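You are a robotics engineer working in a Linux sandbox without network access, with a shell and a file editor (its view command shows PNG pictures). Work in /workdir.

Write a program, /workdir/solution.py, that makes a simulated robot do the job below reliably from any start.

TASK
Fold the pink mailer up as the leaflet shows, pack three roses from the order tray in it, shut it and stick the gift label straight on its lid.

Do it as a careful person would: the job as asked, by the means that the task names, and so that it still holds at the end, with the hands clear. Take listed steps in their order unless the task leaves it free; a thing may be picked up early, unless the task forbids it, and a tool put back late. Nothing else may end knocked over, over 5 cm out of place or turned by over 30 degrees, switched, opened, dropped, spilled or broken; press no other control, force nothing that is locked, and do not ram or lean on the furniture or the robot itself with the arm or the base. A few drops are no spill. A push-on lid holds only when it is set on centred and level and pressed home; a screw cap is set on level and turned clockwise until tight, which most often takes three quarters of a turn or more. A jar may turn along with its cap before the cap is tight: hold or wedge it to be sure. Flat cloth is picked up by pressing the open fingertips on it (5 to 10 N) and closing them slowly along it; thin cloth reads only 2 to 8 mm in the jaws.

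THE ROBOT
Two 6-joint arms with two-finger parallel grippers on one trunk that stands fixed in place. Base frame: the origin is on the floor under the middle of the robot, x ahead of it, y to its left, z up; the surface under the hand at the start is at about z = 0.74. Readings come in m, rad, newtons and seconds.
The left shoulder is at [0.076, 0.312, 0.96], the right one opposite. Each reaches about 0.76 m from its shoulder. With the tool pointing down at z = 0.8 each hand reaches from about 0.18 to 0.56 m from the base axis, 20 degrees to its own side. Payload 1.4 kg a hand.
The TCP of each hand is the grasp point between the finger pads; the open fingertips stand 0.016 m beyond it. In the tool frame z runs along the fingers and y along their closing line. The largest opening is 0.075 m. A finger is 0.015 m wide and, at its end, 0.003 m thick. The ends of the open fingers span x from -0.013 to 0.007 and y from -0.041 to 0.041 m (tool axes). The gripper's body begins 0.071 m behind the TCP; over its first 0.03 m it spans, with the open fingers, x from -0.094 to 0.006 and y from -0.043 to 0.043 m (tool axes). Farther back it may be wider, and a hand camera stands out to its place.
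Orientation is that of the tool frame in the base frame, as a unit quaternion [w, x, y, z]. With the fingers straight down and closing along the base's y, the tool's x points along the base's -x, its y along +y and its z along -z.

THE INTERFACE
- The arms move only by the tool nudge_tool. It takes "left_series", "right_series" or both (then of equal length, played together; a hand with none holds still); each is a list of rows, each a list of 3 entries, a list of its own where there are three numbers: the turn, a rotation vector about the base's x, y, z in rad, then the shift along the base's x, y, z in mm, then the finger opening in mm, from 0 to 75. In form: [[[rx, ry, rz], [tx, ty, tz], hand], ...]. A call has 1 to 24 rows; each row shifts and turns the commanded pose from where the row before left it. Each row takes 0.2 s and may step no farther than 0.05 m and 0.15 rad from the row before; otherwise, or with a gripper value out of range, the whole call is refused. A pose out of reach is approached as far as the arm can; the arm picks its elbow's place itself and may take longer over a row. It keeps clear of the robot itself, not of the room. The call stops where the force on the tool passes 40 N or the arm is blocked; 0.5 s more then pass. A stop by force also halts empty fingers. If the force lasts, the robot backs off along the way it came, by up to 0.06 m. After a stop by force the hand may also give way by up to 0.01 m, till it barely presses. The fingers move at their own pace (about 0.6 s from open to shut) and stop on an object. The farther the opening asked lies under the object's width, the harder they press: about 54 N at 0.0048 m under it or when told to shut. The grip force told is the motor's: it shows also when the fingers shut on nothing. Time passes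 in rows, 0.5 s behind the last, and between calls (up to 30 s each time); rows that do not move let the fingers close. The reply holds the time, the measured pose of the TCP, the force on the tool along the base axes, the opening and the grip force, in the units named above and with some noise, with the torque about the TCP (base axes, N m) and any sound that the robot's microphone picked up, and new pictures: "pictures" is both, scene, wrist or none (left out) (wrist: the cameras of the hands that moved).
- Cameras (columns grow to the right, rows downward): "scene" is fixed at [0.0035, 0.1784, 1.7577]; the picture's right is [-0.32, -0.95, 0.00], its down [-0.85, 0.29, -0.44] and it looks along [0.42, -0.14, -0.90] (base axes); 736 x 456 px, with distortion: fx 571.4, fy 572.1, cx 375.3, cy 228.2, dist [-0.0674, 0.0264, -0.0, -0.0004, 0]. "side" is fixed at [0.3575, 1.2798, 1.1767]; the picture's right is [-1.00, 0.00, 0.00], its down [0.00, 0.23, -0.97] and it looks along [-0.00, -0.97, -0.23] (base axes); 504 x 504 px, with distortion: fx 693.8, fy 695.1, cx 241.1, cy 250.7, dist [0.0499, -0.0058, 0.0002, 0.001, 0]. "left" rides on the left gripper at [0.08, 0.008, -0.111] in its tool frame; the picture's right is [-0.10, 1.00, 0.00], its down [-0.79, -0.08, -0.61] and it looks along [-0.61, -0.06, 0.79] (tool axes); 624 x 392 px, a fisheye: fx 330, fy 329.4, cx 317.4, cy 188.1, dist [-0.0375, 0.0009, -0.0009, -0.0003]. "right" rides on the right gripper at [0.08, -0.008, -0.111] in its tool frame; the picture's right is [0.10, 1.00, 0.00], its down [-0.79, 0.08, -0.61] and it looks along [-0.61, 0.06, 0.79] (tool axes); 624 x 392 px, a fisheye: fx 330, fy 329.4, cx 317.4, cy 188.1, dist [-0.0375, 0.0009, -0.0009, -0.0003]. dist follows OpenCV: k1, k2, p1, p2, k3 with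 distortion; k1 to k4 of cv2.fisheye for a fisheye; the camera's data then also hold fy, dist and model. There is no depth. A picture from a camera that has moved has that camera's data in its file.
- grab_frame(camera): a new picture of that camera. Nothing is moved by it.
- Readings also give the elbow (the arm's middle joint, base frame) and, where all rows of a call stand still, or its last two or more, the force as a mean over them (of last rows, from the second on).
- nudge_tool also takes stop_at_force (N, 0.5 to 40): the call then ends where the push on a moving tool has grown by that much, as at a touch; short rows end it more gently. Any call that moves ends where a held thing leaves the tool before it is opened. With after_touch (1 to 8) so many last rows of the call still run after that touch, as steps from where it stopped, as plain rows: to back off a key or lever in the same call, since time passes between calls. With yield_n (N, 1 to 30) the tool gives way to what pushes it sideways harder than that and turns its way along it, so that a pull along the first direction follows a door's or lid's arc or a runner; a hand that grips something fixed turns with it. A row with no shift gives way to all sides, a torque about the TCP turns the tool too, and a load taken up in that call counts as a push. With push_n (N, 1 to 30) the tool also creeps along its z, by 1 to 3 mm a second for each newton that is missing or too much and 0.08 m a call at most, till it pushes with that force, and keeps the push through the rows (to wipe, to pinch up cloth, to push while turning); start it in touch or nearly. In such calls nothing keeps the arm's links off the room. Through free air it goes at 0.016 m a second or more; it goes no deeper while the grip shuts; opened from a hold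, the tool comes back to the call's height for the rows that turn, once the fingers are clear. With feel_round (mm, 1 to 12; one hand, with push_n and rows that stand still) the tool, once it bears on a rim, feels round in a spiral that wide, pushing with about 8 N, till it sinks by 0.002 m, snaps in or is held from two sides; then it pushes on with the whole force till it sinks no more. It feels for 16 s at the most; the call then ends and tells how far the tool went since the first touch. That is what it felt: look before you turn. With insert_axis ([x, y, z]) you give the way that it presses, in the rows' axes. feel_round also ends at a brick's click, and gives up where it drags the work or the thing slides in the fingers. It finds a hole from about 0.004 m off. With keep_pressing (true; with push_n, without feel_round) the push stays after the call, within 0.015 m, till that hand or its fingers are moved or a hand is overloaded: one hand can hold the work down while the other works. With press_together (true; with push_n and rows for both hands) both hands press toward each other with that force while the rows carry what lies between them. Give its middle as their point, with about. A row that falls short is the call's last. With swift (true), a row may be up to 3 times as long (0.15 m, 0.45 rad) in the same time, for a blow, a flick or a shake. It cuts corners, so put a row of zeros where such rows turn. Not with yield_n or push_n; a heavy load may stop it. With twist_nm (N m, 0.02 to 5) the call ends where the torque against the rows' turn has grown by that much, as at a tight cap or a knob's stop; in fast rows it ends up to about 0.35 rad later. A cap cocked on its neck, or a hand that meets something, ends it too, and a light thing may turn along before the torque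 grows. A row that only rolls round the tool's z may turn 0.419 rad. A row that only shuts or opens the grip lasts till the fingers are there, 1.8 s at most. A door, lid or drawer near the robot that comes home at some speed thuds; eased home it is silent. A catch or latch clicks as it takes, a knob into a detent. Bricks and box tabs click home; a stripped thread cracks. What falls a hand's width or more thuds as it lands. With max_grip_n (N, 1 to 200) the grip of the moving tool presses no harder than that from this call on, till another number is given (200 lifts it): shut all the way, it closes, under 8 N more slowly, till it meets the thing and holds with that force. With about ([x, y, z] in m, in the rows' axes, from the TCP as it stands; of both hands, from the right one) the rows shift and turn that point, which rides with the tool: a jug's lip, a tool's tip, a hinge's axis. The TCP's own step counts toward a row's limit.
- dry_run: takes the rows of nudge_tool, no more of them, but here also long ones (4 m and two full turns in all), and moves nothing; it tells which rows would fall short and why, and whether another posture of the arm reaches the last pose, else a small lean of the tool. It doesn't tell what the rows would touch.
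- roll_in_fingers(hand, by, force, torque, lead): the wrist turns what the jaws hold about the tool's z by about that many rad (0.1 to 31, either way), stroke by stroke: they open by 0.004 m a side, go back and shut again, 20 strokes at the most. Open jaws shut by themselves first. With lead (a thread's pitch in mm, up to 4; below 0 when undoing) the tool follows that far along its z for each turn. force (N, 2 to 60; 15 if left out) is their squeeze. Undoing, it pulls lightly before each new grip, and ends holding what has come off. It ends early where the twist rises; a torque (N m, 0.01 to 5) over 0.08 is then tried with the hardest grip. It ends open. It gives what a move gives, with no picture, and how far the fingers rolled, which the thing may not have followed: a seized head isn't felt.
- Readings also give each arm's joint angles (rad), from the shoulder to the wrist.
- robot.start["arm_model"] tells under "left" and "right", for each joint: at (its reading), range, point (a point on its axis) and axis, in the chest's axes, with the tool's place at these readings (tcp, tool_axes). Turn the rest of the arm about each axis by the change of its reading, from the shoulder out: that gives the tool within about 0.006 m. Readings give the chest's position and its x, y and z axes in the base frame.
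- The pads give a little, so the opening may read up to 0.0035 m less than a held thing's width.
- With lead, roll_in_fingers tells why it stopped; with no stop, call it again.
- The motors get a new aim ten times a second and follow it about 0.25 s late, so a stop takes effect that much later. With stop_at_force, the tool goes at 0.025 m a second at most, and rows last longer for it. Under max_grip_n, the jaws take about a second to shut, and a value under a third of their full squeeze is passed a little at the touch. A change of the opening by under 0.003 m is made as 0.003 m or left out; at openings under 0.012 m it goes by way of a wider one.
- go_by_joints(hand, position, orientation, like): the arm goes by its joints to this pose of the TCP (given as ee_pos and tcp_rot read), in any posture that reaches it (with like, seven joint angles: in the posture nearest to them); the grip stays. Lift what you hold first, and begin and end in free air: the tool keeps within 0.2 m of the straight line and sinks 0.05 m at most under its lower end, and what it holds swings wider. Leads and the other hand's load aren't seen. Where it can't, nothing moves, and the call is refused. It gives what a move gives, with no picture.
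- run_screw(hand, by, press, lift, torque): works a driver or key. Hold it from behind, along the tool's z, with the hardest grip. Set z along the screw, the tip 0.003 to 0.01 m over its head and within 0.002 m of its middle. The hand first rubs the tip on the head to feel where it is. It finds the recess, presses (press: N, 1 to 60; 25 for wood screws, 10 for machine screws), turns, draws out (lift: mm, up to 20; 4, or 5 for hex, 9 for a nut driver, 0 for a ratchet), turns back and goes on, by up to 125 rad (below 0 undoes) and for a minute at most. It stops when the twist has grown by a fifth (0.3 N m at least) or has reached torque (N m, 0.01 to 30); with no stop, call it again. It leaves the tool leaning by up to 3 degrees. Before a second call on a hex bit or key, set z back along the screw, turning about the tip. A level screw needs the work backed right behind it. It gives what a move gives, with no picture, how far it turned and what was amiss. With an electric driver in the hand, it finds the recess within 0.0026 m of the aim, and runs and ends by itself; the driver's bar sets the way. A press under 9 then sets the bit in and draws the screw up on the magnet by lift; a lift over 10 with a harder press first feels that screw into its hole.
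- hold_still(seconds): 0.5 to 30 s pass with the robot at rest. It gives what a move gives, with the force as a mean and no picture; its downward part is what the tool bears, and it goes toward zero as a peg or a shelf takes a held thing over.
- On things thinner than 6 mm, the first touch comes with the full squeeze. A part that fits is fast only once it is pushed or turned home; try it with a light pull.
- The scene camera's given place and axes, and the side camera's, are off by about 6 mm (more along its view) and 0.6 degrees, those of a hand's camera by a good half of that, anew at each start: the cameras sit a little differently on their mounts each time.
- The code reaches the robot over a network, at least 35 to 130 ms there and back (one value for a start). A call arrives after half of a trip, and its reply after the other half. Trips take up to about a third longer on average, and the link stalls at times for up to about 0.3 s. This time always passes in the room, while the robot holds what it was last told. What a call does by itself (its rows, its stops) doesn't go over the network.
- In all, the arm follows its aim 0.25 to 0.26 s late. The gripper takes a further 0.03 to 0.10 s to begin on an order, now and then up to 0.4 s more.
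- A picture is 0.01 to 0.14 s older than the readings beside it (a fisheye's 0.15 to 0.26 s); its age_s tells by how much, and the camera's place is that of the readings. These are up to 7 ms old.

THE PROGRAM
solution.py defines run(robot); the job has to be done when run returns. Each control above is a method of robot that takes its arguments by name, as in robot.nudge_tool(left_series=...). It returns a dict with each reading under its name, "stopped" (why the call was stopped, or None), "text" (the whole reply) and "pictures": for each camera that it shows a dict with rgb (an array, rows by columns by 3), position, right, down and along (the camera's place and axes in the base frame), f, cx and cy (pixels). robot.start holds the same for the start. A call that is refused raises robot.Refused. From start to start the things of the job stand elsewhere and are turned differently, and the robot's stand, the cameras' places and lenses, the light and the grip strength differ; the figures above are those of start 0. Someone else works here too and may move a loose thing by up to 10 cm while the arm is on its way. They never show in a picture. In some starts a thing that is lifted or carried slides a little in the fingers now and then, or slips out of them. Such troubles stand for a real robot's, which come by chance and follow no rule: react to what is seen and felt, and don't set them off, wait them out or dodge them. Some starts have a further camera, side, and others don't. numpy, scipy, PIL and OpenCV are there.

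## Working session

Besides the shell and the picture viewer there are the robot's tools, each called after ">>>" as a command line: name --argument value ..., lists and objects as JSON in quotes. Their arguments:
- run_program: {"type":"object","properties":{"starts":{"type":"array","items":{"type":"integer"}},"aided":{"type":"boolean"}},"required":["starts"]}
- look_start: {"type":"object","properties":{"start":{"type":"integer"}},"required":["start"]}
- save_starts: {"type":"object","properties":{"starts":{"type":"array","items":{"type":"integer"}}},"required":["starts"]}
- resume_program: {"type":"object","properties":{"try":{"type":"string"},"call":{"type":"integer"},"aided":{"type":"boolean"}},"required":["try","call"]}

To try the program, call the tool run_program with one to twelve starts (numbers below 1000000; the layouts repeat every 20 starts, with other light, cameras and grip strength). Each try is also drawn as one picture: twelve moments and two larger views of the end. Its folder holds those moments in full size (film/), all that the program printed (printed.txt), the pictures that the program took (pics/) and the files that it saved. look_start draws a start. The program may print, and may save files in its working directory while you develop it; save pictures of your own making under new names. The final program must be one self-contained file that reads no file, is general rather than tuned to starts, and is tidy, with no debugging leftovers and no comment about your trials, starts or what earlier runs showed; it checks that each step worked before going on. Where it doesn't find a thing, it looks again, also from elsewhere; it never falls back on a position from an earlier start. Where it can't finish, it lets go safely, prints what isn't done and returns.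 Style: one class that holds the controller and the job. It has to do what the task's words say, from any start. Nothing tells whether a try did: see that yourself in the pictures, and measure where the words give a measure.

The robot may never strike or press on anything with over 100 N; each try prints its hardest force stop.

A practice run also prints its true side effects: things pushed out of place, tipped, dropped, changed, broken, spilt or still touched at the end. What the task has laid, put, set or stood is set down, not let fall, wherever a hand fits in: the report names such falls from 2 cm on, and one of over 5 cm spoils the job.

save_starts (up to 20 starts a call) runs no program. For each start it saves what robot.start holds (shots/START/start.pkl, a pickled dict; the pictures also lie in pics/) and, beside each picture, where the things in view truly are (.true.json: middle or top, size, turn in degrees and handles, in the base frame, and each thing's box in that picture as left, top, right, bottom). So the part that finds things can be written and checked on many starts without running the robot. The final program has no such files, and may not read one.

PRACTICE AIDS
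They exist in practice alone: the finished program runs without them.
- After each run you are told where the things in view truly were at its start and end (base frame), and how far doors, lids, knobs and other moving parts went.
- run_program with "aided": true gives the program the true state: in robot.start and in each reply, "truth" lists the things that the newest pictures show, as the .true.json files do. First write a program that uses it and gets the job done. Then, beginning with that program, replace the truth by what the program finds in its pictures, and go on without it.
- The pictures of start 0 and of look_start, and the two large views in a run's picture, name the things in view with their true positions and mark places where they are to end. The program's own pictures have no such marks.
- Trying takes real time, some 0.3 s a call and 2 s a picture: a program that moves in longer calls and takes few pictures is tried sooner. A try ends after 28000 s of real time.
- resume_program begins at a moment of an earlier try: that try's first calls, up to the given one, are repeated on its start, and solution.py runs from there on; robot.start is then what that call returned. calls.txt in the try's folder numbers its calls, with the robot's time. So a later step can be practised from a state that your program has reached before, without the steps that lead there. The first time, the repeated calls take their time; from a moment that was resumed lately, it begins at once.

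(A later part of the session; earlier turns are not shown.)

```bash
cd /workdir && ls && wc src/* && cat src/a_head.py
```

```text
dev
dry.py
ed.py
exp
lg
mk.py
mo
off.py
old
opt.py
pics
py
runs
shots
solution.py
src
start0
tmp
  409  2951 22810 src/a_head.py
  140  1052  8692 src/b_room.py
  303  2039 17276 src/c_see.py
  245  2095 15109 src/f_fold.py
  160   779  8109 src/g_job.py
  112   971  7788 src/z_dev.py
 1369  9887 79784 total
"""Folds the pink mailer, packs three roses in it, shuts it and sticks the gift label on its lid.

Poses of the robot are in metres in the base frame. Places on the mailer are in millimetres in its own frame:
u toward the lid, v to the left, z up from the table. Angles of creases and of the hands are in degrees.
A hand's side is +1 (left) or -1 (right); its moves are written for the left hand and mirrored for the right.
"""
import re
from collections import namedtuple
from itertools import product

import cv2
import numpy as np
from scipy.optimize import least_squares
from scipy.spatial.distance import cdist
from scipy.spatial.transform import Rotation

LEFT, RIGHT = 1, -1
FRONT, BACK = -1, 1
NAME = {LEFT: 'left', RIGHT: 'right'}
TABLE = 0.74

# The arm: joint ranges, motor stiffness, give behind the encoders, and the tool and camera on the wrist.
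DOWN = np.diag([-1., 1., -1.])
TOOL = np.array([0.044, 0., 0.1663])
JOINT_LOW = np.array([-2.5, -1.535, 0.45, -1.535, -1.535, -2.059])
JOINT_HIGH = np.array([2.5, 2.059, 3.054, 1.535, 1.535, 2.059])
STIFFNESS = np.array([80., 80., 80., 10., 10., 10.])
GIVE = np.array([.0005, .0006, .0006, .004, .005, .004])
USUAL_JOINTS, USUAL_LOAD = np.array([0, .7, 1.3, 1.1, 0, 0]), np.array([0, 8, 4.7, .4, 0, 0])
# How far each joint trails its command (usual value, spread): always, by friction, both with the load, by posture.
LAG = np.c_[np.zeros(6), [.006, .02, .015, .013, .01, .01], np.zeros(6), .09 / STIFFNESS, np.zeros(6)]
LAG_SPREAD = np.c_[[.008] * 6, [.005] * 6, .15 / STIFFNESS, .05 / STIFFNESS, [.004, .01, .01, .02, .01, .004]]
# Errors of the readings (usual value, spread): joint offsets, camera mount, sag, backlash, gains, stand.
ERROR = np.r_[np.zeros(18), -3.8e-3, -1.8e-3, -.7e-3, -1.2e-3, -1e-3, -1.4e-3, np.zeros(5), -.005, np.zeros(5)]
ERROR_SPREAD = np.r_[.01, .02, .02, .04, .025, .025, [.003] * 3, [.005] * 3, 1e-5, .002, .002, .01, .02, 1e-5,
                     [.001] * 6, [.004] * 6, [.007] * 3, .02, .02]
# The hand as balls (x, y, height over the fingertips, radius; mm): one finger, with its pad at y = 0, and the rest.
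FINGER = np.vstack([np.linspace((3, 1.5, 2, 2), (-7, 13, 66, 13), 8), np.linspace((-3, 1.5, 2, 2), (-38, 8, 42, 8), 7),
                    [(-55, 10, 55, 10), (-76, 13, 70, 13)]])
HAND = np.array([*product((-81, -56, -32, -7), (-30, 0, 30), (88,), (13,)), *product((-44,), (0,), (125, 155, 190), (32,)),
                 (85, 0, 130, 21), (50, 0, 135, 12), (20, 0, 135, 12)])
# Room that a thing takes up: its middle, its axes and its half sizes.
Block = namedtuple('Block', 'middle axes half')
TRUNK = Block(np.array([-0.1, 0., 0.4]), np.eye(3), np.array([0.26, 0.45, 0.445]))

# The mailer's panels: the panel it hangs on, the way it points when flat, and its crease's distance that way.
CREASES = {('wall', FRONT): ('base', (-1, 0), 54.), ('wall', BACK): ('base', (1, 0), 54.),
           'lid': (('wall', BACK), (1, 0), 111.3), 'tuck': ('lid', (1, 0), 215.5)}
for _side in (LEFT, RIGHT):
    CREASES.update({('ear', FRONT, _side): (('wall', FRONT), (0, _side), 85.),
                    ('ear', BACK, _side): (('wall', BACK), (0, _side), 85.),
                    ('outer', _side): ('base', (0, _side), 88.3),
                    ('top', _side): (('outer', _side), (0, _side), 145.3),
                    ('inner', _side): (('top', _side), (0, _side), 152.1),
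                    ('wing', _side): ('lid', (0, _side), 76.4)})
# Their outlines on the flat blank: the left halves of the middle panels, and the panels on the left.
HALVES = {'base': [(-54, 88.3), (54, 88.3)], ('wall', BACK): [(54, 85), (111.3, 85)],
          ('wall', FRONT): [(-101, 4), (-110.7, 11), (-110.7, 85), (-54, 85)], 'lid': [(111.3, 76.4), (215.5, 76.4)],
          'tuck': [(215.5, 73), (247, 72), (256, 69), (263, 62), (266.5, 52)]}
OUTLINE = {panel: np.array(half + [(u, -v) for u, v in half[::-1]]) for panel, half in HALVES.items()}
for _side in (LEFT, RIGHT):
    _ear = [(56.5, 85), (60, 134.5), (92, 134.5), (107, 110), (109, 85)]
    for _panel, _corners in {('ear', BACK): _ear, ('ear', FRONT): [(-u, v) for u, v in _ear[::-1]],
                             ('outer',): [(-55, 88.3), (-55, 145.3), (55, 145.3), (55, 88.3)],
                             ('top',): [(-51, 145.3), (-51, 152.1), (51, 152.1), (51, 145.3)],
                             ('inner',): [(-51, 152.1), (-48.5, 207), (48.5, 207), (51, 152.1)],
                             ('wing',): [(113, 76.4), (121, 96), (136, 111), (158, 125), (192, 125), (207, 76.4)]}.items():
        OUTLINE[(*_panel, _side)] = np.array(_corners[::_side]) * [1., _side]

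# The left half of the flat blank's rim, and the sides of the slots in it, each with the card on its right.
RIM = [[(-110.7, 11), (-110.7, 85), (-109, 85), (-107, 110), (-92, 134.5), (-60, 134.5), (-55, 134.5), (-55, 145.3),
        (-51, 145.3), (-51, 152), (-48.5, 207), (48.5, 207), (51, 152), (51, 145.3), (55, 145.3), (55, 134.5),
        (60, 134.5), (92, 134.5), (107, 110), (109, 85), (114, 82), (121, 96), (136, 111), (158, 125), (192, 125),
        (207, 78), (215.5, 77.5), (215.5, 73), (247, 72), (256, 69), (263, 62), (266.5, 52), (266.5, 0)],
       [(17, 79.2), (39, 79.2)], [(39, 83.8), (17, 83.8)], [(-39, 79.2), (-17, 79.2)], [(-17, 83.8), (-39, 83.8)]]
LABEL_HEIGHT = 0.075
# Where a hand holds the blank down: the point, the hand's turn and the force.
ON_BASE, ON_FLAP = ((25, 15, 3), (0, -20, 30), 20), ((-20, 132, 3), (0, 0, 35), 25)

# A picture with its camera's data, where that camera truly is, and the pixels that the robot hides.
View = namedtuple('View', 'picture position axes hidden', defaults=[None])
# A point of a hand's path: where the fingertip is, the tool's axes, the opening, the force that it exerts,
# which fingertip is meant (+1 or -1 along the tool's y, 0 for their middle), and the mm per row on the way there.
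Way = namedtuple('Way', 'point axes gap force finger speed')


class Packer:
    """The controller and the job."""

    class Failed(Exception):
        """A step could not be done."""

    def __init__(self, robot):
        self.robot = robot
        self.reply = robot.start
        self.error = {side: ERROR.copy() for side in NAME}
        self.random = np.random.default_rng(0)
        self.lag, self.rests = {side: LAG.copy() for side in NAME}, {side: [] for side in NAME}
        self.command, self.aim, self.heading, self.way, self.opening = {}, {}, {}, {}, {}
        self.offset = {side: np.zeros(3) for side in NAME}
        for side in NAME:
            self.opening[side] = self.gap(side)
            self.resync(side)
        self.origin, self.yaw = np.array([0., 0., TABLE]), 0.
        self.fold = dict.fromkeys([*CREASES, 'tilt', 'lift'], 0.)
        self.things = {'trunk': TRUNK}
        self.clicks = 0
        self.scene_camera = self.label = self.front_limit = None
        self.roses = []

    # ------------------------------------------------------------------ kinematics

    @staticmethod
    def rot(axis, angle):
        """Rotations by these angles (rad) about the axis of that index."""
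        turn, a, b = np.zeros((*np.shape(angle), 3, 3)), (axis + 1) % 3, (axis + 2) % 3
        turn[..., axis, axis] = 1
        turn[..., a, a] = turn[..., b, b] = np.cos(angle)
        turn[..., a, b], turn[..., b, a] = -np.sin(angle), np.sin(angle)
        return turn

    @staticmethod
    def unit(degrees):
        return np.cos(np.radians(degrees)), np.sin(np.radians(degrees))

    @staticmethod
    def matrix(vector):
        return cv2.Rodrigues(np.array(vector, float))[0]

    @staticmethod
    def vector(matrix):
        return Rotation.from_matrix(matrix).as_rotvec()

    @staticmethod
    def shoulder(side):
        return np.array([0.06, 0.3 * side, 0.96])

    def chain(self, side, q):
        """The TCP, the tool's axes, and each joint's axis and a point on it, for one or many postures."""
        turn, lift, bend, pitch, yaw, roll = np.moveaxis(q, -1, 0)
        turn = self.rot(2, turn)
        pitch = turn @ self.rot(1, lift + bend + pitch - np.pi)
        upper = self.shoulder(side) + turn @ [0.02, 0, 0]
        elbow = upper + turn @ self.rot(1, lift) @ [0, 0, 0.264]
        fore = elbow + turn @ self.rot(1, lift + bend - np.pi / 2) @ [0.245, 0, 0.06]
        wrist = fore - 0.074 * pitch[..., 2]
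        axes = pitch @ self.rot(0, yaw) @ self.rot(2, roll) @ DOWN
        return (wrist + axes @ TOOL, axes, np.stack([turn[..., 2], *[turn[..., 1]] * 3, pitch[..., 0], -axes[..., 2]], -2),
                np.stack([0 * upper + self.shoulder(side), upper, elbow, fore, wrist, wrist], -2))

    def solve(self, side, tcp, axes):
        """Joint angles for poses of the TCP (any leading dimensions); a stretched elbow where out of reach."""
        wrist = tcp - axes @ TOOL - self.shoulder(side)
        turn = np.arctan2(wrist[..., 1], wrist[..., 0])
        c, s = np.cos(turn)[..., None], np.sin(turn)[..., None]
        m = axes @ DOWN
        ahead, across = c * m[..., 0, :] + s * m[..., 1, :], c * m[..., 1, :] - s * m[..., 0, :]
        pitch = np.arctan2(ahead[..., 2], m[..., 2, 2])
        x = np.hypot(wrist[..., 0], wrist[..., 1]) - 0.02 + 0.074 * np.sin(pitch)
        z = wrist[..., 2] + 0.074 * np.cos(pitch)
        upper, fore = 0.264, np.hypot(0.245, 0.06)
        bend = np.arccos(np.clip((x * x + z * z - upper ** 2 - fore ** 2) / (2 * upper * fore), -1, 1))
        lift = np.arctan2(x, z) - np.arctan2(fore * np.sin(bend), upper + fore * np.cos(bend))
        elbow = bend + np.arctan2(0.06, 0.245)
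        return np.stack([turn, lift, elbow, pitch + np.pi - lift - elbow, -np.arcsin(np.clip(across[..., 2], -1, 1)),
                         np.arctan2(across[..., 0], across[..., 1])], -1)

    def jacobian(self, side, q):
        tcp, _, axis, point = self.chain(side, q)
        return np.hstack([np.cross(axis, tcp - point), axis]).T

    def weight(self, side, q):
        """Torque of the arm's weight about each joint."""
        _, axes, axis, p = self.chain(side, q)
        middle = np.array([p[0], (p[1] + p[2]) / 2, (p[2] + p[3]) / 2, 0.2 * p[3] + 0.8 * p[4], p[4],
                           p[4] + axes @ [0.01, 0, 0.08]])
        mass = np.array([0, 1.47, 0.98, 0.47, 0.4, 0.6])[:, None]
        lever = np.cumsum((mass * middle)[::-1], 0)[::-1] - np.cumsum(mass[::-1], 0)[::-1] * p
        return 9.81 * (axis[:, 1] * lever[:, 0] - axis[:, 0] * lever[:, 1])

    def lag_terms(self, side, q, heading):
        load = self.weight(side, q)
        return np.c_[np.ones(6), heading * np.ones(6), load - USUAL_LOAD, heading * (np.abs(load) - USUAL_LOAD),
                     q - USUAL_JOINTS]

    def trail(self, side, q, heading):
        """How far the joints stay behind their commands when they last went this way (+1 or -1)."""
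        return (self.lag_terms(side, q, heading) * self.lag[side]).sum(1)

    def learn_lag(self, side):
        """Fits the joints' lag anew to where the arm has lately come to rest in free air."""
        q = self.joints(side)
        self.rests[side].append((self.lag_terms(side, q, self.heading[side]), self.solve(side, *self.command[side]) - q))
        terms, lags = map(np.array, zip(*self.rests[side]))
        trust = 0.98 ** np.arange(len(lags))[::-1, None] * np.abs(terms[..., 1]) / 0.004
        for j in range(6):
            rows = np.vstack([terms[:, j] * trust[:, j, None], np.diag(1 / LAG_SPREAD[j])])
            self.lag[side][j] = np.linalg.lstsq(rows, np.r_[lags[:, j] * trust[:, j], LAG[j] / LAG_SPREAD[j]], None)[0]

    def true_tool(self, side, q, heading, error):
        """Where the tool truly is at these readings."""
        q = (q + error[:6] + error[12:18] * self.weight(side, q) + error[18:24] * heading
             + error[24:30] * (q - USUAL_JOINTS))
        tcp, axes = self.chain(side, q)[:2]
        tilt = self.rot(0, error[33]) @ self.rot(1, error[34])
        return tilt @ (tcp - self.shoulder(side)) + self.shoulder(side) + error[30:33], tilt @ axes

    def true_camera(self, side, q, heading, error):
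        tcp, axes = self.true_tool(side, q, heading, error)
        mount = self.rot(2, np.pi / 2 + 0.0982 * side) @ self.rot(0, -0.6593)
        return tcp + axes @ (error[6:9] + [0.08, 0.008 * side, -0.1107]), axes @ self.matrix(error[9:12]) @ mount

    def joints_for(self, side, tcp, axes, heading):
        """The readings at which the tool truly has this pose."""
        ask, ask_axes = tcp, axes
        for _ in range(3):
            got, got_axes = self.true_tool(side, self.solve(side, ask, ask_axes), heading, self.error[side])
            ask, ask_axes = ask + tcp - got, axes @ got_axes.T @ ask_axes
        return self.solve(side, ask, ask_axes)

    # ------------------------------------------------------------------ readings

    def joints(self, side):
        r = self.reply[NAME[side] + '_joint angles']
        return np.array([-side * r[0], r[1], r[3], r[4], side * (r[5] - np.pi / 2), side * r[6]])

    def gap(self, side):
        return self.reply[NAME[side] + '_finger_gap'] * 1000

    def reading(self, side):
        """The joints' angles and their commands."""
        return self.joints(side), self.solve(side, *self.command[side])

    def strain(self, side, q, command):
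        """The joint angles less what the load bends them by, and where each joint stands in its play."""
        ahead, behind = self.trail(side, q, 1), self.trail(side, q, -1)
        lag, friction = command - q - (ahead + behind) / 2, np.maximum(0.6 * (ahead - behind), 0.003)
        heading = np.clip(lag / friction, -1, 1)
        return q - (lag - heading * friction) * STIFFNESS * GIVE, heading

    def tool(self, side):
        return self.true_tool(side, *self.strain(side, *self.reading(side)), self.error[side])

    def tip(self, side):
        """Where the working fingertip is, in the mailer's frame."""
        tcp, axes = self.tool(side)
        return self.to_mailer(tcp + axes @ [0, self.way[side].finger * self.gap(side) / 2000, 0.016])

    def to_base(self, point):
        return self.origin + np.asarray(point, float) @ self.rot(2, self.yaw).T / 1000

    def to_mailer(self, point):
        return (point - self.origin) @ self.rot(2, self.yaw) * 1000

    # ------------------------------------------------------------------ motion

    def at(self, side, point, turn=(0, 0, 0), gap=0, force=(0, 0, 0), finger=0, speed=30):
        """A Way in the mailer's frame; turn is the hand's spin and its lean toward +u and toward its own side."""
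        frame, mirror = self.rot(2, self.yaw), np.array([1., side, 1.])
        spin, back, out = np.radians(turn)
        axes = frame @ self.matrix([-side * out, back, 0]) @ self.rot(2, side * spin) @ DOWN
        return Way(self.to_base(mirror * point), axes, gap, frame @ (mirror * force), side * finger, speed)

    @staticmethod
    def tcp(way):
        return way.point - way.axes @ [0, way.finger * way.gap / 2000, 0.016]

    def turned(self, way, axis, angle, pivot):
        """This Way, turned about an axis of the mailer's frame through the pivot."""
        frame = self.rot(2, self.yaw)
        turn, pivot = frame @ self.rot(axis, np.radians(angle)) @ frame.T, self.to_base(pivot)
        return way._replace(point=pivot + turn @ (way.point - pivot), axes=turn @ way.axes, force=turn @ way.force)

    @staticmethod
    def eased(way, rise=0., speed=6):
        """This Way without its force, and higher by so many mm."""
        return way._replace(point=way.point + [0, 0, rise / 1000], force=np.zeros(3), speed=speed)

    def shifted(self, way, shift):
        return way._replace(point=way.point + self.to_base(shift) - self.origin)

    @staticmethod
    def drawn(way, distance, speed=20):
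        """This Way, drawn back along the fingers."""
        return way._replace(point=way.point - way.axes[:, 2] * distance / 1000, speed=speed)

    def resync(self, side):
        """Takes the measured pose as the commanded one, as the robot does at the start and after a stop."""
        q = self.joints(side)
        self.command[side] = (np.array(self.reply[NAME[side] + '_ee_pos']), self.chain(side, q)[1])
        self.aim[side], self.heading[side] = q, np.zeros(6)
        self.restart_path(side)

    def restart_path(self, side):
        tcp, axes = self.true_tool(side, self.aim[side], self.heading[side], self.error[side])
        self.way[side] = Way(tcp + 0.016 * axes[:, 2], axes, self.opening[side], np.zeros(3), 0, 30)

    def between(self, a, b, share):
        point, gap, force, finger = (x + (y - x) * share for x, y in
                                     ((a.point, b.point), (a.gap, b.gap), (a.force, b.force), (a.finger, b.finger)))
        return Way(point, self.matrix(self.vector(b.axes @ a.axes.T) * share) @ a.axes, gap, force, finger, b.speed)

    def row_count(self, a, b):
        turn = np.linalg.norm(self.vector(b.axes @ a.axes.T))
        return int(np.ceil(max(np.linalg.norm(b.point - a.point) * 1000 / b.speed, turn / min(0.13, 0.015 * b.speed),
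                               np.linalg.norm(b.force - a.force) / 3, 0.1)))

    def sample(self, paths):
        """Cuts the hands' paths into rows that are played together, easing into the last point."""
        steps, last = [], dict(self.way)
        legs = max(map(len, paths.values()))
        for k in range(legs):
            goal = {side: path[min(k, len(path) - 1)] for side, path in paths.items()}
            count = max(self.row_count(last[side], goal[side]) for side in paths)
            shares = np.arange(1., count + 1)
            if k == legs - 1 and count > 1 and max(way.speed for way in goal.values()) > 8:
                shares = np.r_[shares[:-1], count - 0.45, count - 0.15, count]
            steps += [{side: self.between(last[side], goal[side], share / count) for side in paths}
                      for share in shares]
            last = goal
        return steps

    def within_reach(self, side, way):
        """This Way, with the hand leaned and spun as far as the joints' ranges make it necessary."""
        for _ in range(60):
            q = self.solve(side, self.tcp(way), way.axes)
            read = q - self.error[side][:6]
            over = read - np.clip(read, JOINT_LOW + 0.03, JOINT_HIGH - 0.03)
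            if not over.any():
                break
            lean = -0.02 * np.sign(1 if over[2] < 0 else over[3]) * np.array([-np.sin(q[0]), np.cos(q[0]), 0])
            way = way._replace(axes=self.matrix(lean) @ way.axes @ self.rot(2, 0.02 * np.sign(over[5])))
        return way

    def drive(self, side, way, state, final):
        """The command that puts the soft arm on this Way: led by the joints' friction and by the force asked."""
        aim, heading, _, opening, _ = state
        way = self.within_reach(side, way)
        if abs(way.gap - opening) >= 3 and (way.gap >= 12 or way.gap == 0 or final):
            opening = way.gap
        arm = way.point - self.tcp(way)
        q = self.joints_for(side, way.point - arm + self.offset[side], way.axes, heading)
        new_heading = np.clip(heading + (q - aim) / 0.002, -1, 1)
        q = q - self.error[side][18:24] * (new_heading - heading)
        torque = self.jacobian(side, q).T @ np.r_[way.force, np.cross(arm, way.force)]
        lead = self.trail(side, q, new_heading) + torque * (1 / STIFFNESS + GIVE)
        command = self.chain(side, np.clip(q + lead, JOINT_LOW + 0.01, JOINT_HIGH - 0.01))[:2]
        return q, new_heading, command, opening, way

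    def rows_for(self, steps):
        """The rows of nudge_tool for these steps, with the step's number and the hands' state after each row."""
        state = {side: (self.aim[side], self.heading[side], self.command[side], self.opening[side], self.way[side])
                 for side in steps[0]}
        rows = []
        for number, step in enumerate(steps):
            new = {side: self.drive(side, way, state[side], way.gap == steps[-1][side].gap)
                   for side, way in step.items()}
            shift = {side: new[side][2][0] - state[side][2][0] for side in step}
            turn = {side: self.vector(new[side][2][1] @ state[side][2][1].T) for side in step}
            parts = int(np.ceil(max(max(np.linalg.norm(shift[side]) / 0.049, np.linalg.norm(turn[side]) / 0.148, 0.1)
                                    for side in step)))
            for share in np.arange(1, parts + 1) / parts:
                row, after = {}, {}
                for side in step:
                    tcp, axes = state[side][2]
                    command = (tcp + shift[side] * share, self.matrix(turn[side] * share) @ axes)
                    row[side] = [(turn[side] / parts).tolist(), (shift[side] * 1000 / parts).tolist(),
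                                 float(np.clip(new[side][3], 0, 75))]
                    after[side] = (*new[side][:2], command, *new[side][3:])
                rows.append((row, number, after))
            state = new
        return rows

    def move(self, paths, hold=0, **options):
        """Plays the paths ({side: Ways}) together. Card that slides out of the fingers does not end them."""
        steps = self.sample(paths)
        steps += steps[-1:] * hold
        rows = self.rows_for(steps)
        while rows:
            batch, rows = rows[:24], rows[24:]
            resting = {side: self.way[side] for side in NAME if side not in paths}
            self.reply = self.robot.nudge_tool(
                **{NAME[side] + '_series': [row[side] for row, _, _ in batch] for side in steps[0]}, **options)
            self.clicks += self.reply['text'].count('click')
            for side, state in batch[-1][2].items():
                self.aim[side], self.heading[side], self.command[side], self.opening[side], self.way[side] = state
            stop = self.reply['stopped']
            if stop:
                for side in NAME:
                    self.resync(side)
                if 'left the tool' not in stop:
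                    raise self.Failed('the arm met something')
                row = min(int((re.findall(r'row (\d+)', stop) or [24])[0]), len(batch))
                steps = [{**resting, **step} for step in steps[batch[row - 1][1]:]]
                rows = self.rows_for(steps)

    def go(self, side, *ways, **options):
        self.move({side: list(ways)}, **options)

    def wait(self, seconds):
        self.reply = self.robot.hold_still(seconds=seconds)

    def settle(self, side):
        """Leads the hand by what it has come to rest off its Way, till its next journey."""
        for _ in range(2):
            miss = self.way[side].point - self.to_base(self.tip(side))
            if 0.0015 < np.linalg.norm(miss) < 0.012:
                self.offset[side] = self.offset[side] + 0.8 * miss
                self.go(side, self.way[side], hold=1)
```

```bash
cd /workdir && cat src/b_room.py
```

```text
    # ------------------------------------------------------------------ the mailer's shape

    def frame(self, panel, fold):
        """Rotation and shift that take a panel from the flat blank to its place at these crease angles."""
        if panel == 'base':
            turn, pivot = self.rot(1, np.radians(fold['tilt'])), np.array([54, 0, 1.5])
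            return turn, pivot - turn @ pivot + [0, 0, fold['lift']]
        parent, (u, v), distance = CREASES[panel]
        turn, pivot = self.rot(abs(u), np.radians(fold[panel]) * (v - u)), np.array([u * distance, v * distance, 1.5])
        outer_turn, outer_shift = self.frame(parent, fold)
        return outer_turn @ turn, outer_turn @ (pivot - turn @ pivot) + outer_shift

    def spot(self, panel, point, changed=None):
        """Where a point of the flat blank is, with some creases at other angles than now."""
        turn, shift = self.frame(panel, {**self.fold, **(changed or {})})
        return np.asarray(point, float) @ turn.T + shift

    def panel_block(self, panel):
        low, high = np.r_[OUTLINE[panel].min(0), 0], np.r_[OUTLINE[panel].max(0), 3]
        return Block(self.to_base(self.spot(panel, (low + high) / 2)),
                     self.rot(2, self.yaw) @ self.frame(panel, self.fold)[0], (high - low) / 2000)

    # ------------------------------------------------------------------ room to move

    def reach(self, side, tcp, axes):
        """The joint angles for poses of the TCP, and by how many mm (or half degrees) they are within reach."""
        q = self.solve(side, tcp, axes)
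        miss = np.linalg.norm(self.chain(side, q)[0] - tcp, axis=-1)
        read = q - self.error[side][:6]
        return q, 115 * np.minimum(read - JOINT_LOW, JOINT_HIGH - read).min(-1) - 1000 * miss

    def balls(self, side, q, gap):
        """Middles and radii of balls that fill the fingers, the hand and the forearm, for one or many postures."""
        tcp, axes, axis, point = self.chain(side, q)
        finger = FINGER + [0, gap / 2, 0, 0]
        hand = np.vstack([finger, finger * [1, -1, 1, 1], HAND]) / 1000
        parts = [tcp[..., None, :] + (hand[:, :3] * [1, 1, -1] + [0, 0, 0.016]) @ np.swapaxes(axes, -1, -2),
                 (point + 0.065 * axis)[..., 4:5, :], np.linspace(point[..., 3, :], point[..., 2, :], 6, axis=-2)]
        return np.concatenate(parts, -2), np.r_[hand[:, 3], [0.038] * 7]

    def balls_at(self, side, way):
        return self.balls(side, self.solve(side, self.tcp(way), way.axes), way.gap)

    @staticmethod
    def off_blocks(balls, blocks):
        """The least distance (mm) of the balls from these Blocks; negative inside."""
        least = np.inf
        for middle, axes, half in blocks:
            x, y, z = np.abs(axes.T @ (balls[0].reshape(-1, 3) - middle).T) - half[:, None]
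            outside = np.sqrt(np.maximum(x, 0) ** 2 + np.maximum(y, 0) ** 2 + np.maximum(z, 0) ** 2)
            least = np.minimum(least, outside + np.minimum(np.maximum(np.maximum(x, y), z), 0))
        return 1000 * (least.reshape(balls[0].shape[:-1]) - balls[1]).min(-1)

    @staticmethod
    def apart(balls, others):
        least = (cdist(balls[0].reshape(-1, 3), others[0]) - others[1]).min(1)
        return 1000 * (least.reshape(balls[0].shape[:-1]) - balls[1]).min(-1)

    def clearance(self, side, q, gap):
        """How far (mm) the arm is, in these postures, from the table, the things, the mailer and the other arm."""
        balls = self.balls(side, q, gap)
        return np.min([self.off_blocks(balls, [*self.things.values(), *map(self.panel_block, OUTLINE)]),
                       1000 * (balls[0][..., 2] - balls[1] - TABLE).min(-1),
                       self.apart(balls, self.balls_at(-side, self.way[-side])) - 10], 0)

    def search(self, cost, guess, spread, rounds=4, count=60):
        """The values near the guess with the least cost, by ever narrower random draws."""
        best = np.array(guess, float)
        for scale in 0.6 ** np.arange(rounds):
            draws = np.vstack([best, best + self.random.normal(size=(count, len(best))) * spread * scale])
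            best = draws[np.argmin(cost(draws))]
        return best

    def route(self, side, start, goal, gap):
        """Joint angles at the corners of a path between two postures that keeps well clear of everything."""
        tcp, axes = self.chain(side, np.array([start, goal]))[:2]

        def corners(draws):
            share, shift = np.clip(draws[:, :2, None], 0, 1), draws[:, 2:].reshape(-1, 2, 3)
            place, turn = self.chain(side, start + share * (goal - start))[:2]
            middle = np.clip(self.solve(side, place + shift, turn), JOINT_LOW + 0.1, JOINT_HIGH - 0.1)
            return np.concatenate([0 * middle[:, :1] + start, middle, 0 * middle[:, :1] + goal], 1)

        def cost(draws):
            q = corners(draws)
            room = self.clearance(side, np.linspace(q[:, :-1], q[:, 1:], 25)[1::2], gap)
            length = np.linalg.norm(np.diff(q, axis=1) * [400, 400, 300, 200, 200, 60], axis=2)
            return (length * (1 + np.exp(np.minimum((24 - room) / 4, 12 - room / 4))).mean(0)).sum(1)
        straight = np.r_[1 / 3, 2 / 3, np.zeros(6)]
        if self.clearance(side, np.linspace(start, goal, 30), gap).min() > 25:
            return corners(straight[None])[0]
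        guesses = np.array([straight] + [np.r_[0, 1, ([0, side * out, up] - back * axes[..., 2]).ravel()]
                                         for back, up, out in product((0, .04, .09), (0, .04, .09, .16), (0, .06, .13))])
        best = self.search(cost, guesses[np.argmin(cost(guesses))], np.r_[.2, .2, [.03] * 6], count=30)
        return corners(best[None])[0]

    def travel(self, side, way, hold=2):
        """Takes a hand through free air to this Way."""
        way, self.offset[side] = self.within_reach(side, way), np.zeros(3)
        start, goal = (self.solve(side, self.tcp(end), end.axes) for end in (self.way[side], way))
        corners, ways = self.route(side, start, goal, max(way.gap, self.way[side].gap)), []
        for a, b in zip(corners, corners[1:]):
            for tcp, axes in zip(*self.chain(side, np.linspace(a, b, int(np.abs(b - a).max() / 0.25) + 2)[1:])[:2]):
                ways.append(Way(tcp + 0.016 * axes[:, 2], axes, way.gap, np.zeros(3), 0, 35))
        ways[0] = ways[0]._replace(gap=self.way[side].gap)
        self.go(side, *ways[:-1], way._replace(speed=30), hold=hold)
        if np.abs(goal - start).max() > 0.15:
            self.learn_lag(side)

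    def hardship(self, side, tcp, axes, gap=30):
        """How awkward these poses of the TCP are: near the end of the arm's reach, or near to things."""
        q, spare = self.reach(side, tcp, axes)
        room = self.off_blocks(self.balls(side, q, gap), self.things.values())
        return np.maximum(18 - spare, 0) ** 2 + np.maximum(22 - room, 0) ** 2

    def best_place(self, paths, holders=()):
        """The origin and yaw of the mailer at which these paths, as (side, Ways), are easiest; None if it may stay."""
        rim = np.vstack([self.to_base(self.spot(panel, np.c_[points, np.ones(len(points))])) for panel, outline in OUTLINE.items()
                         for points in (outline, (outline + np.roll(outline, 1, 0)) / 2)]) - self.origin
        things = [block for name, block in self.things.items() if name != 'trunk']
        paths = [*paths, *((side, [self.way[side]]) for side in holders)]

        def cost(draws):
            shift, turn = draws * [1, 1, 0], self.rot(2, draws[:, 2:])
            total = 300 * np.linalg.norm(draws * [1, 1, 0.1], axis=1)
            total += (1000 * np.maximum(self.front_limit - self.origin[0] - shift[:, 0], 0)) ** 2
            for share, wanted in ((0.3, 5), (0.65, 5), (1, 25)):
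                points = self.origin + share * shift[:, None] + (self.rot(2, share * draws[:, 2:]) @ rim[..., None])[..., 0]
                total += np.maximum(wanted - self.off_blocks((points, 0), things), 0) ** 2
            for side, path in paths:
                ways = path[::-max(1, len(path) // 7)]
                tcp = np.array([self.tcp(way) + [0, 0, 0.001 * way.force[2]] for way in ways]) - self.origin
                total += self.hardship(side, self.origin + shift[:, None] + (turn @ tcp[..., None])[..., 0],
                                       turn @ [way.axes for way in ways]).max(1)
            return total
        best = self.search(cost, np.zeros(3), np.array([0.05, 0.06, 0.25]), rounds=6)
        now, then = cost(np.array([np.zeros(3), best]))
        self.last_score = now, then
        return (self.origin + best * [1, 1, 0], self.yaw + best[2]) if now > 1.2 * then + 40 else None
```

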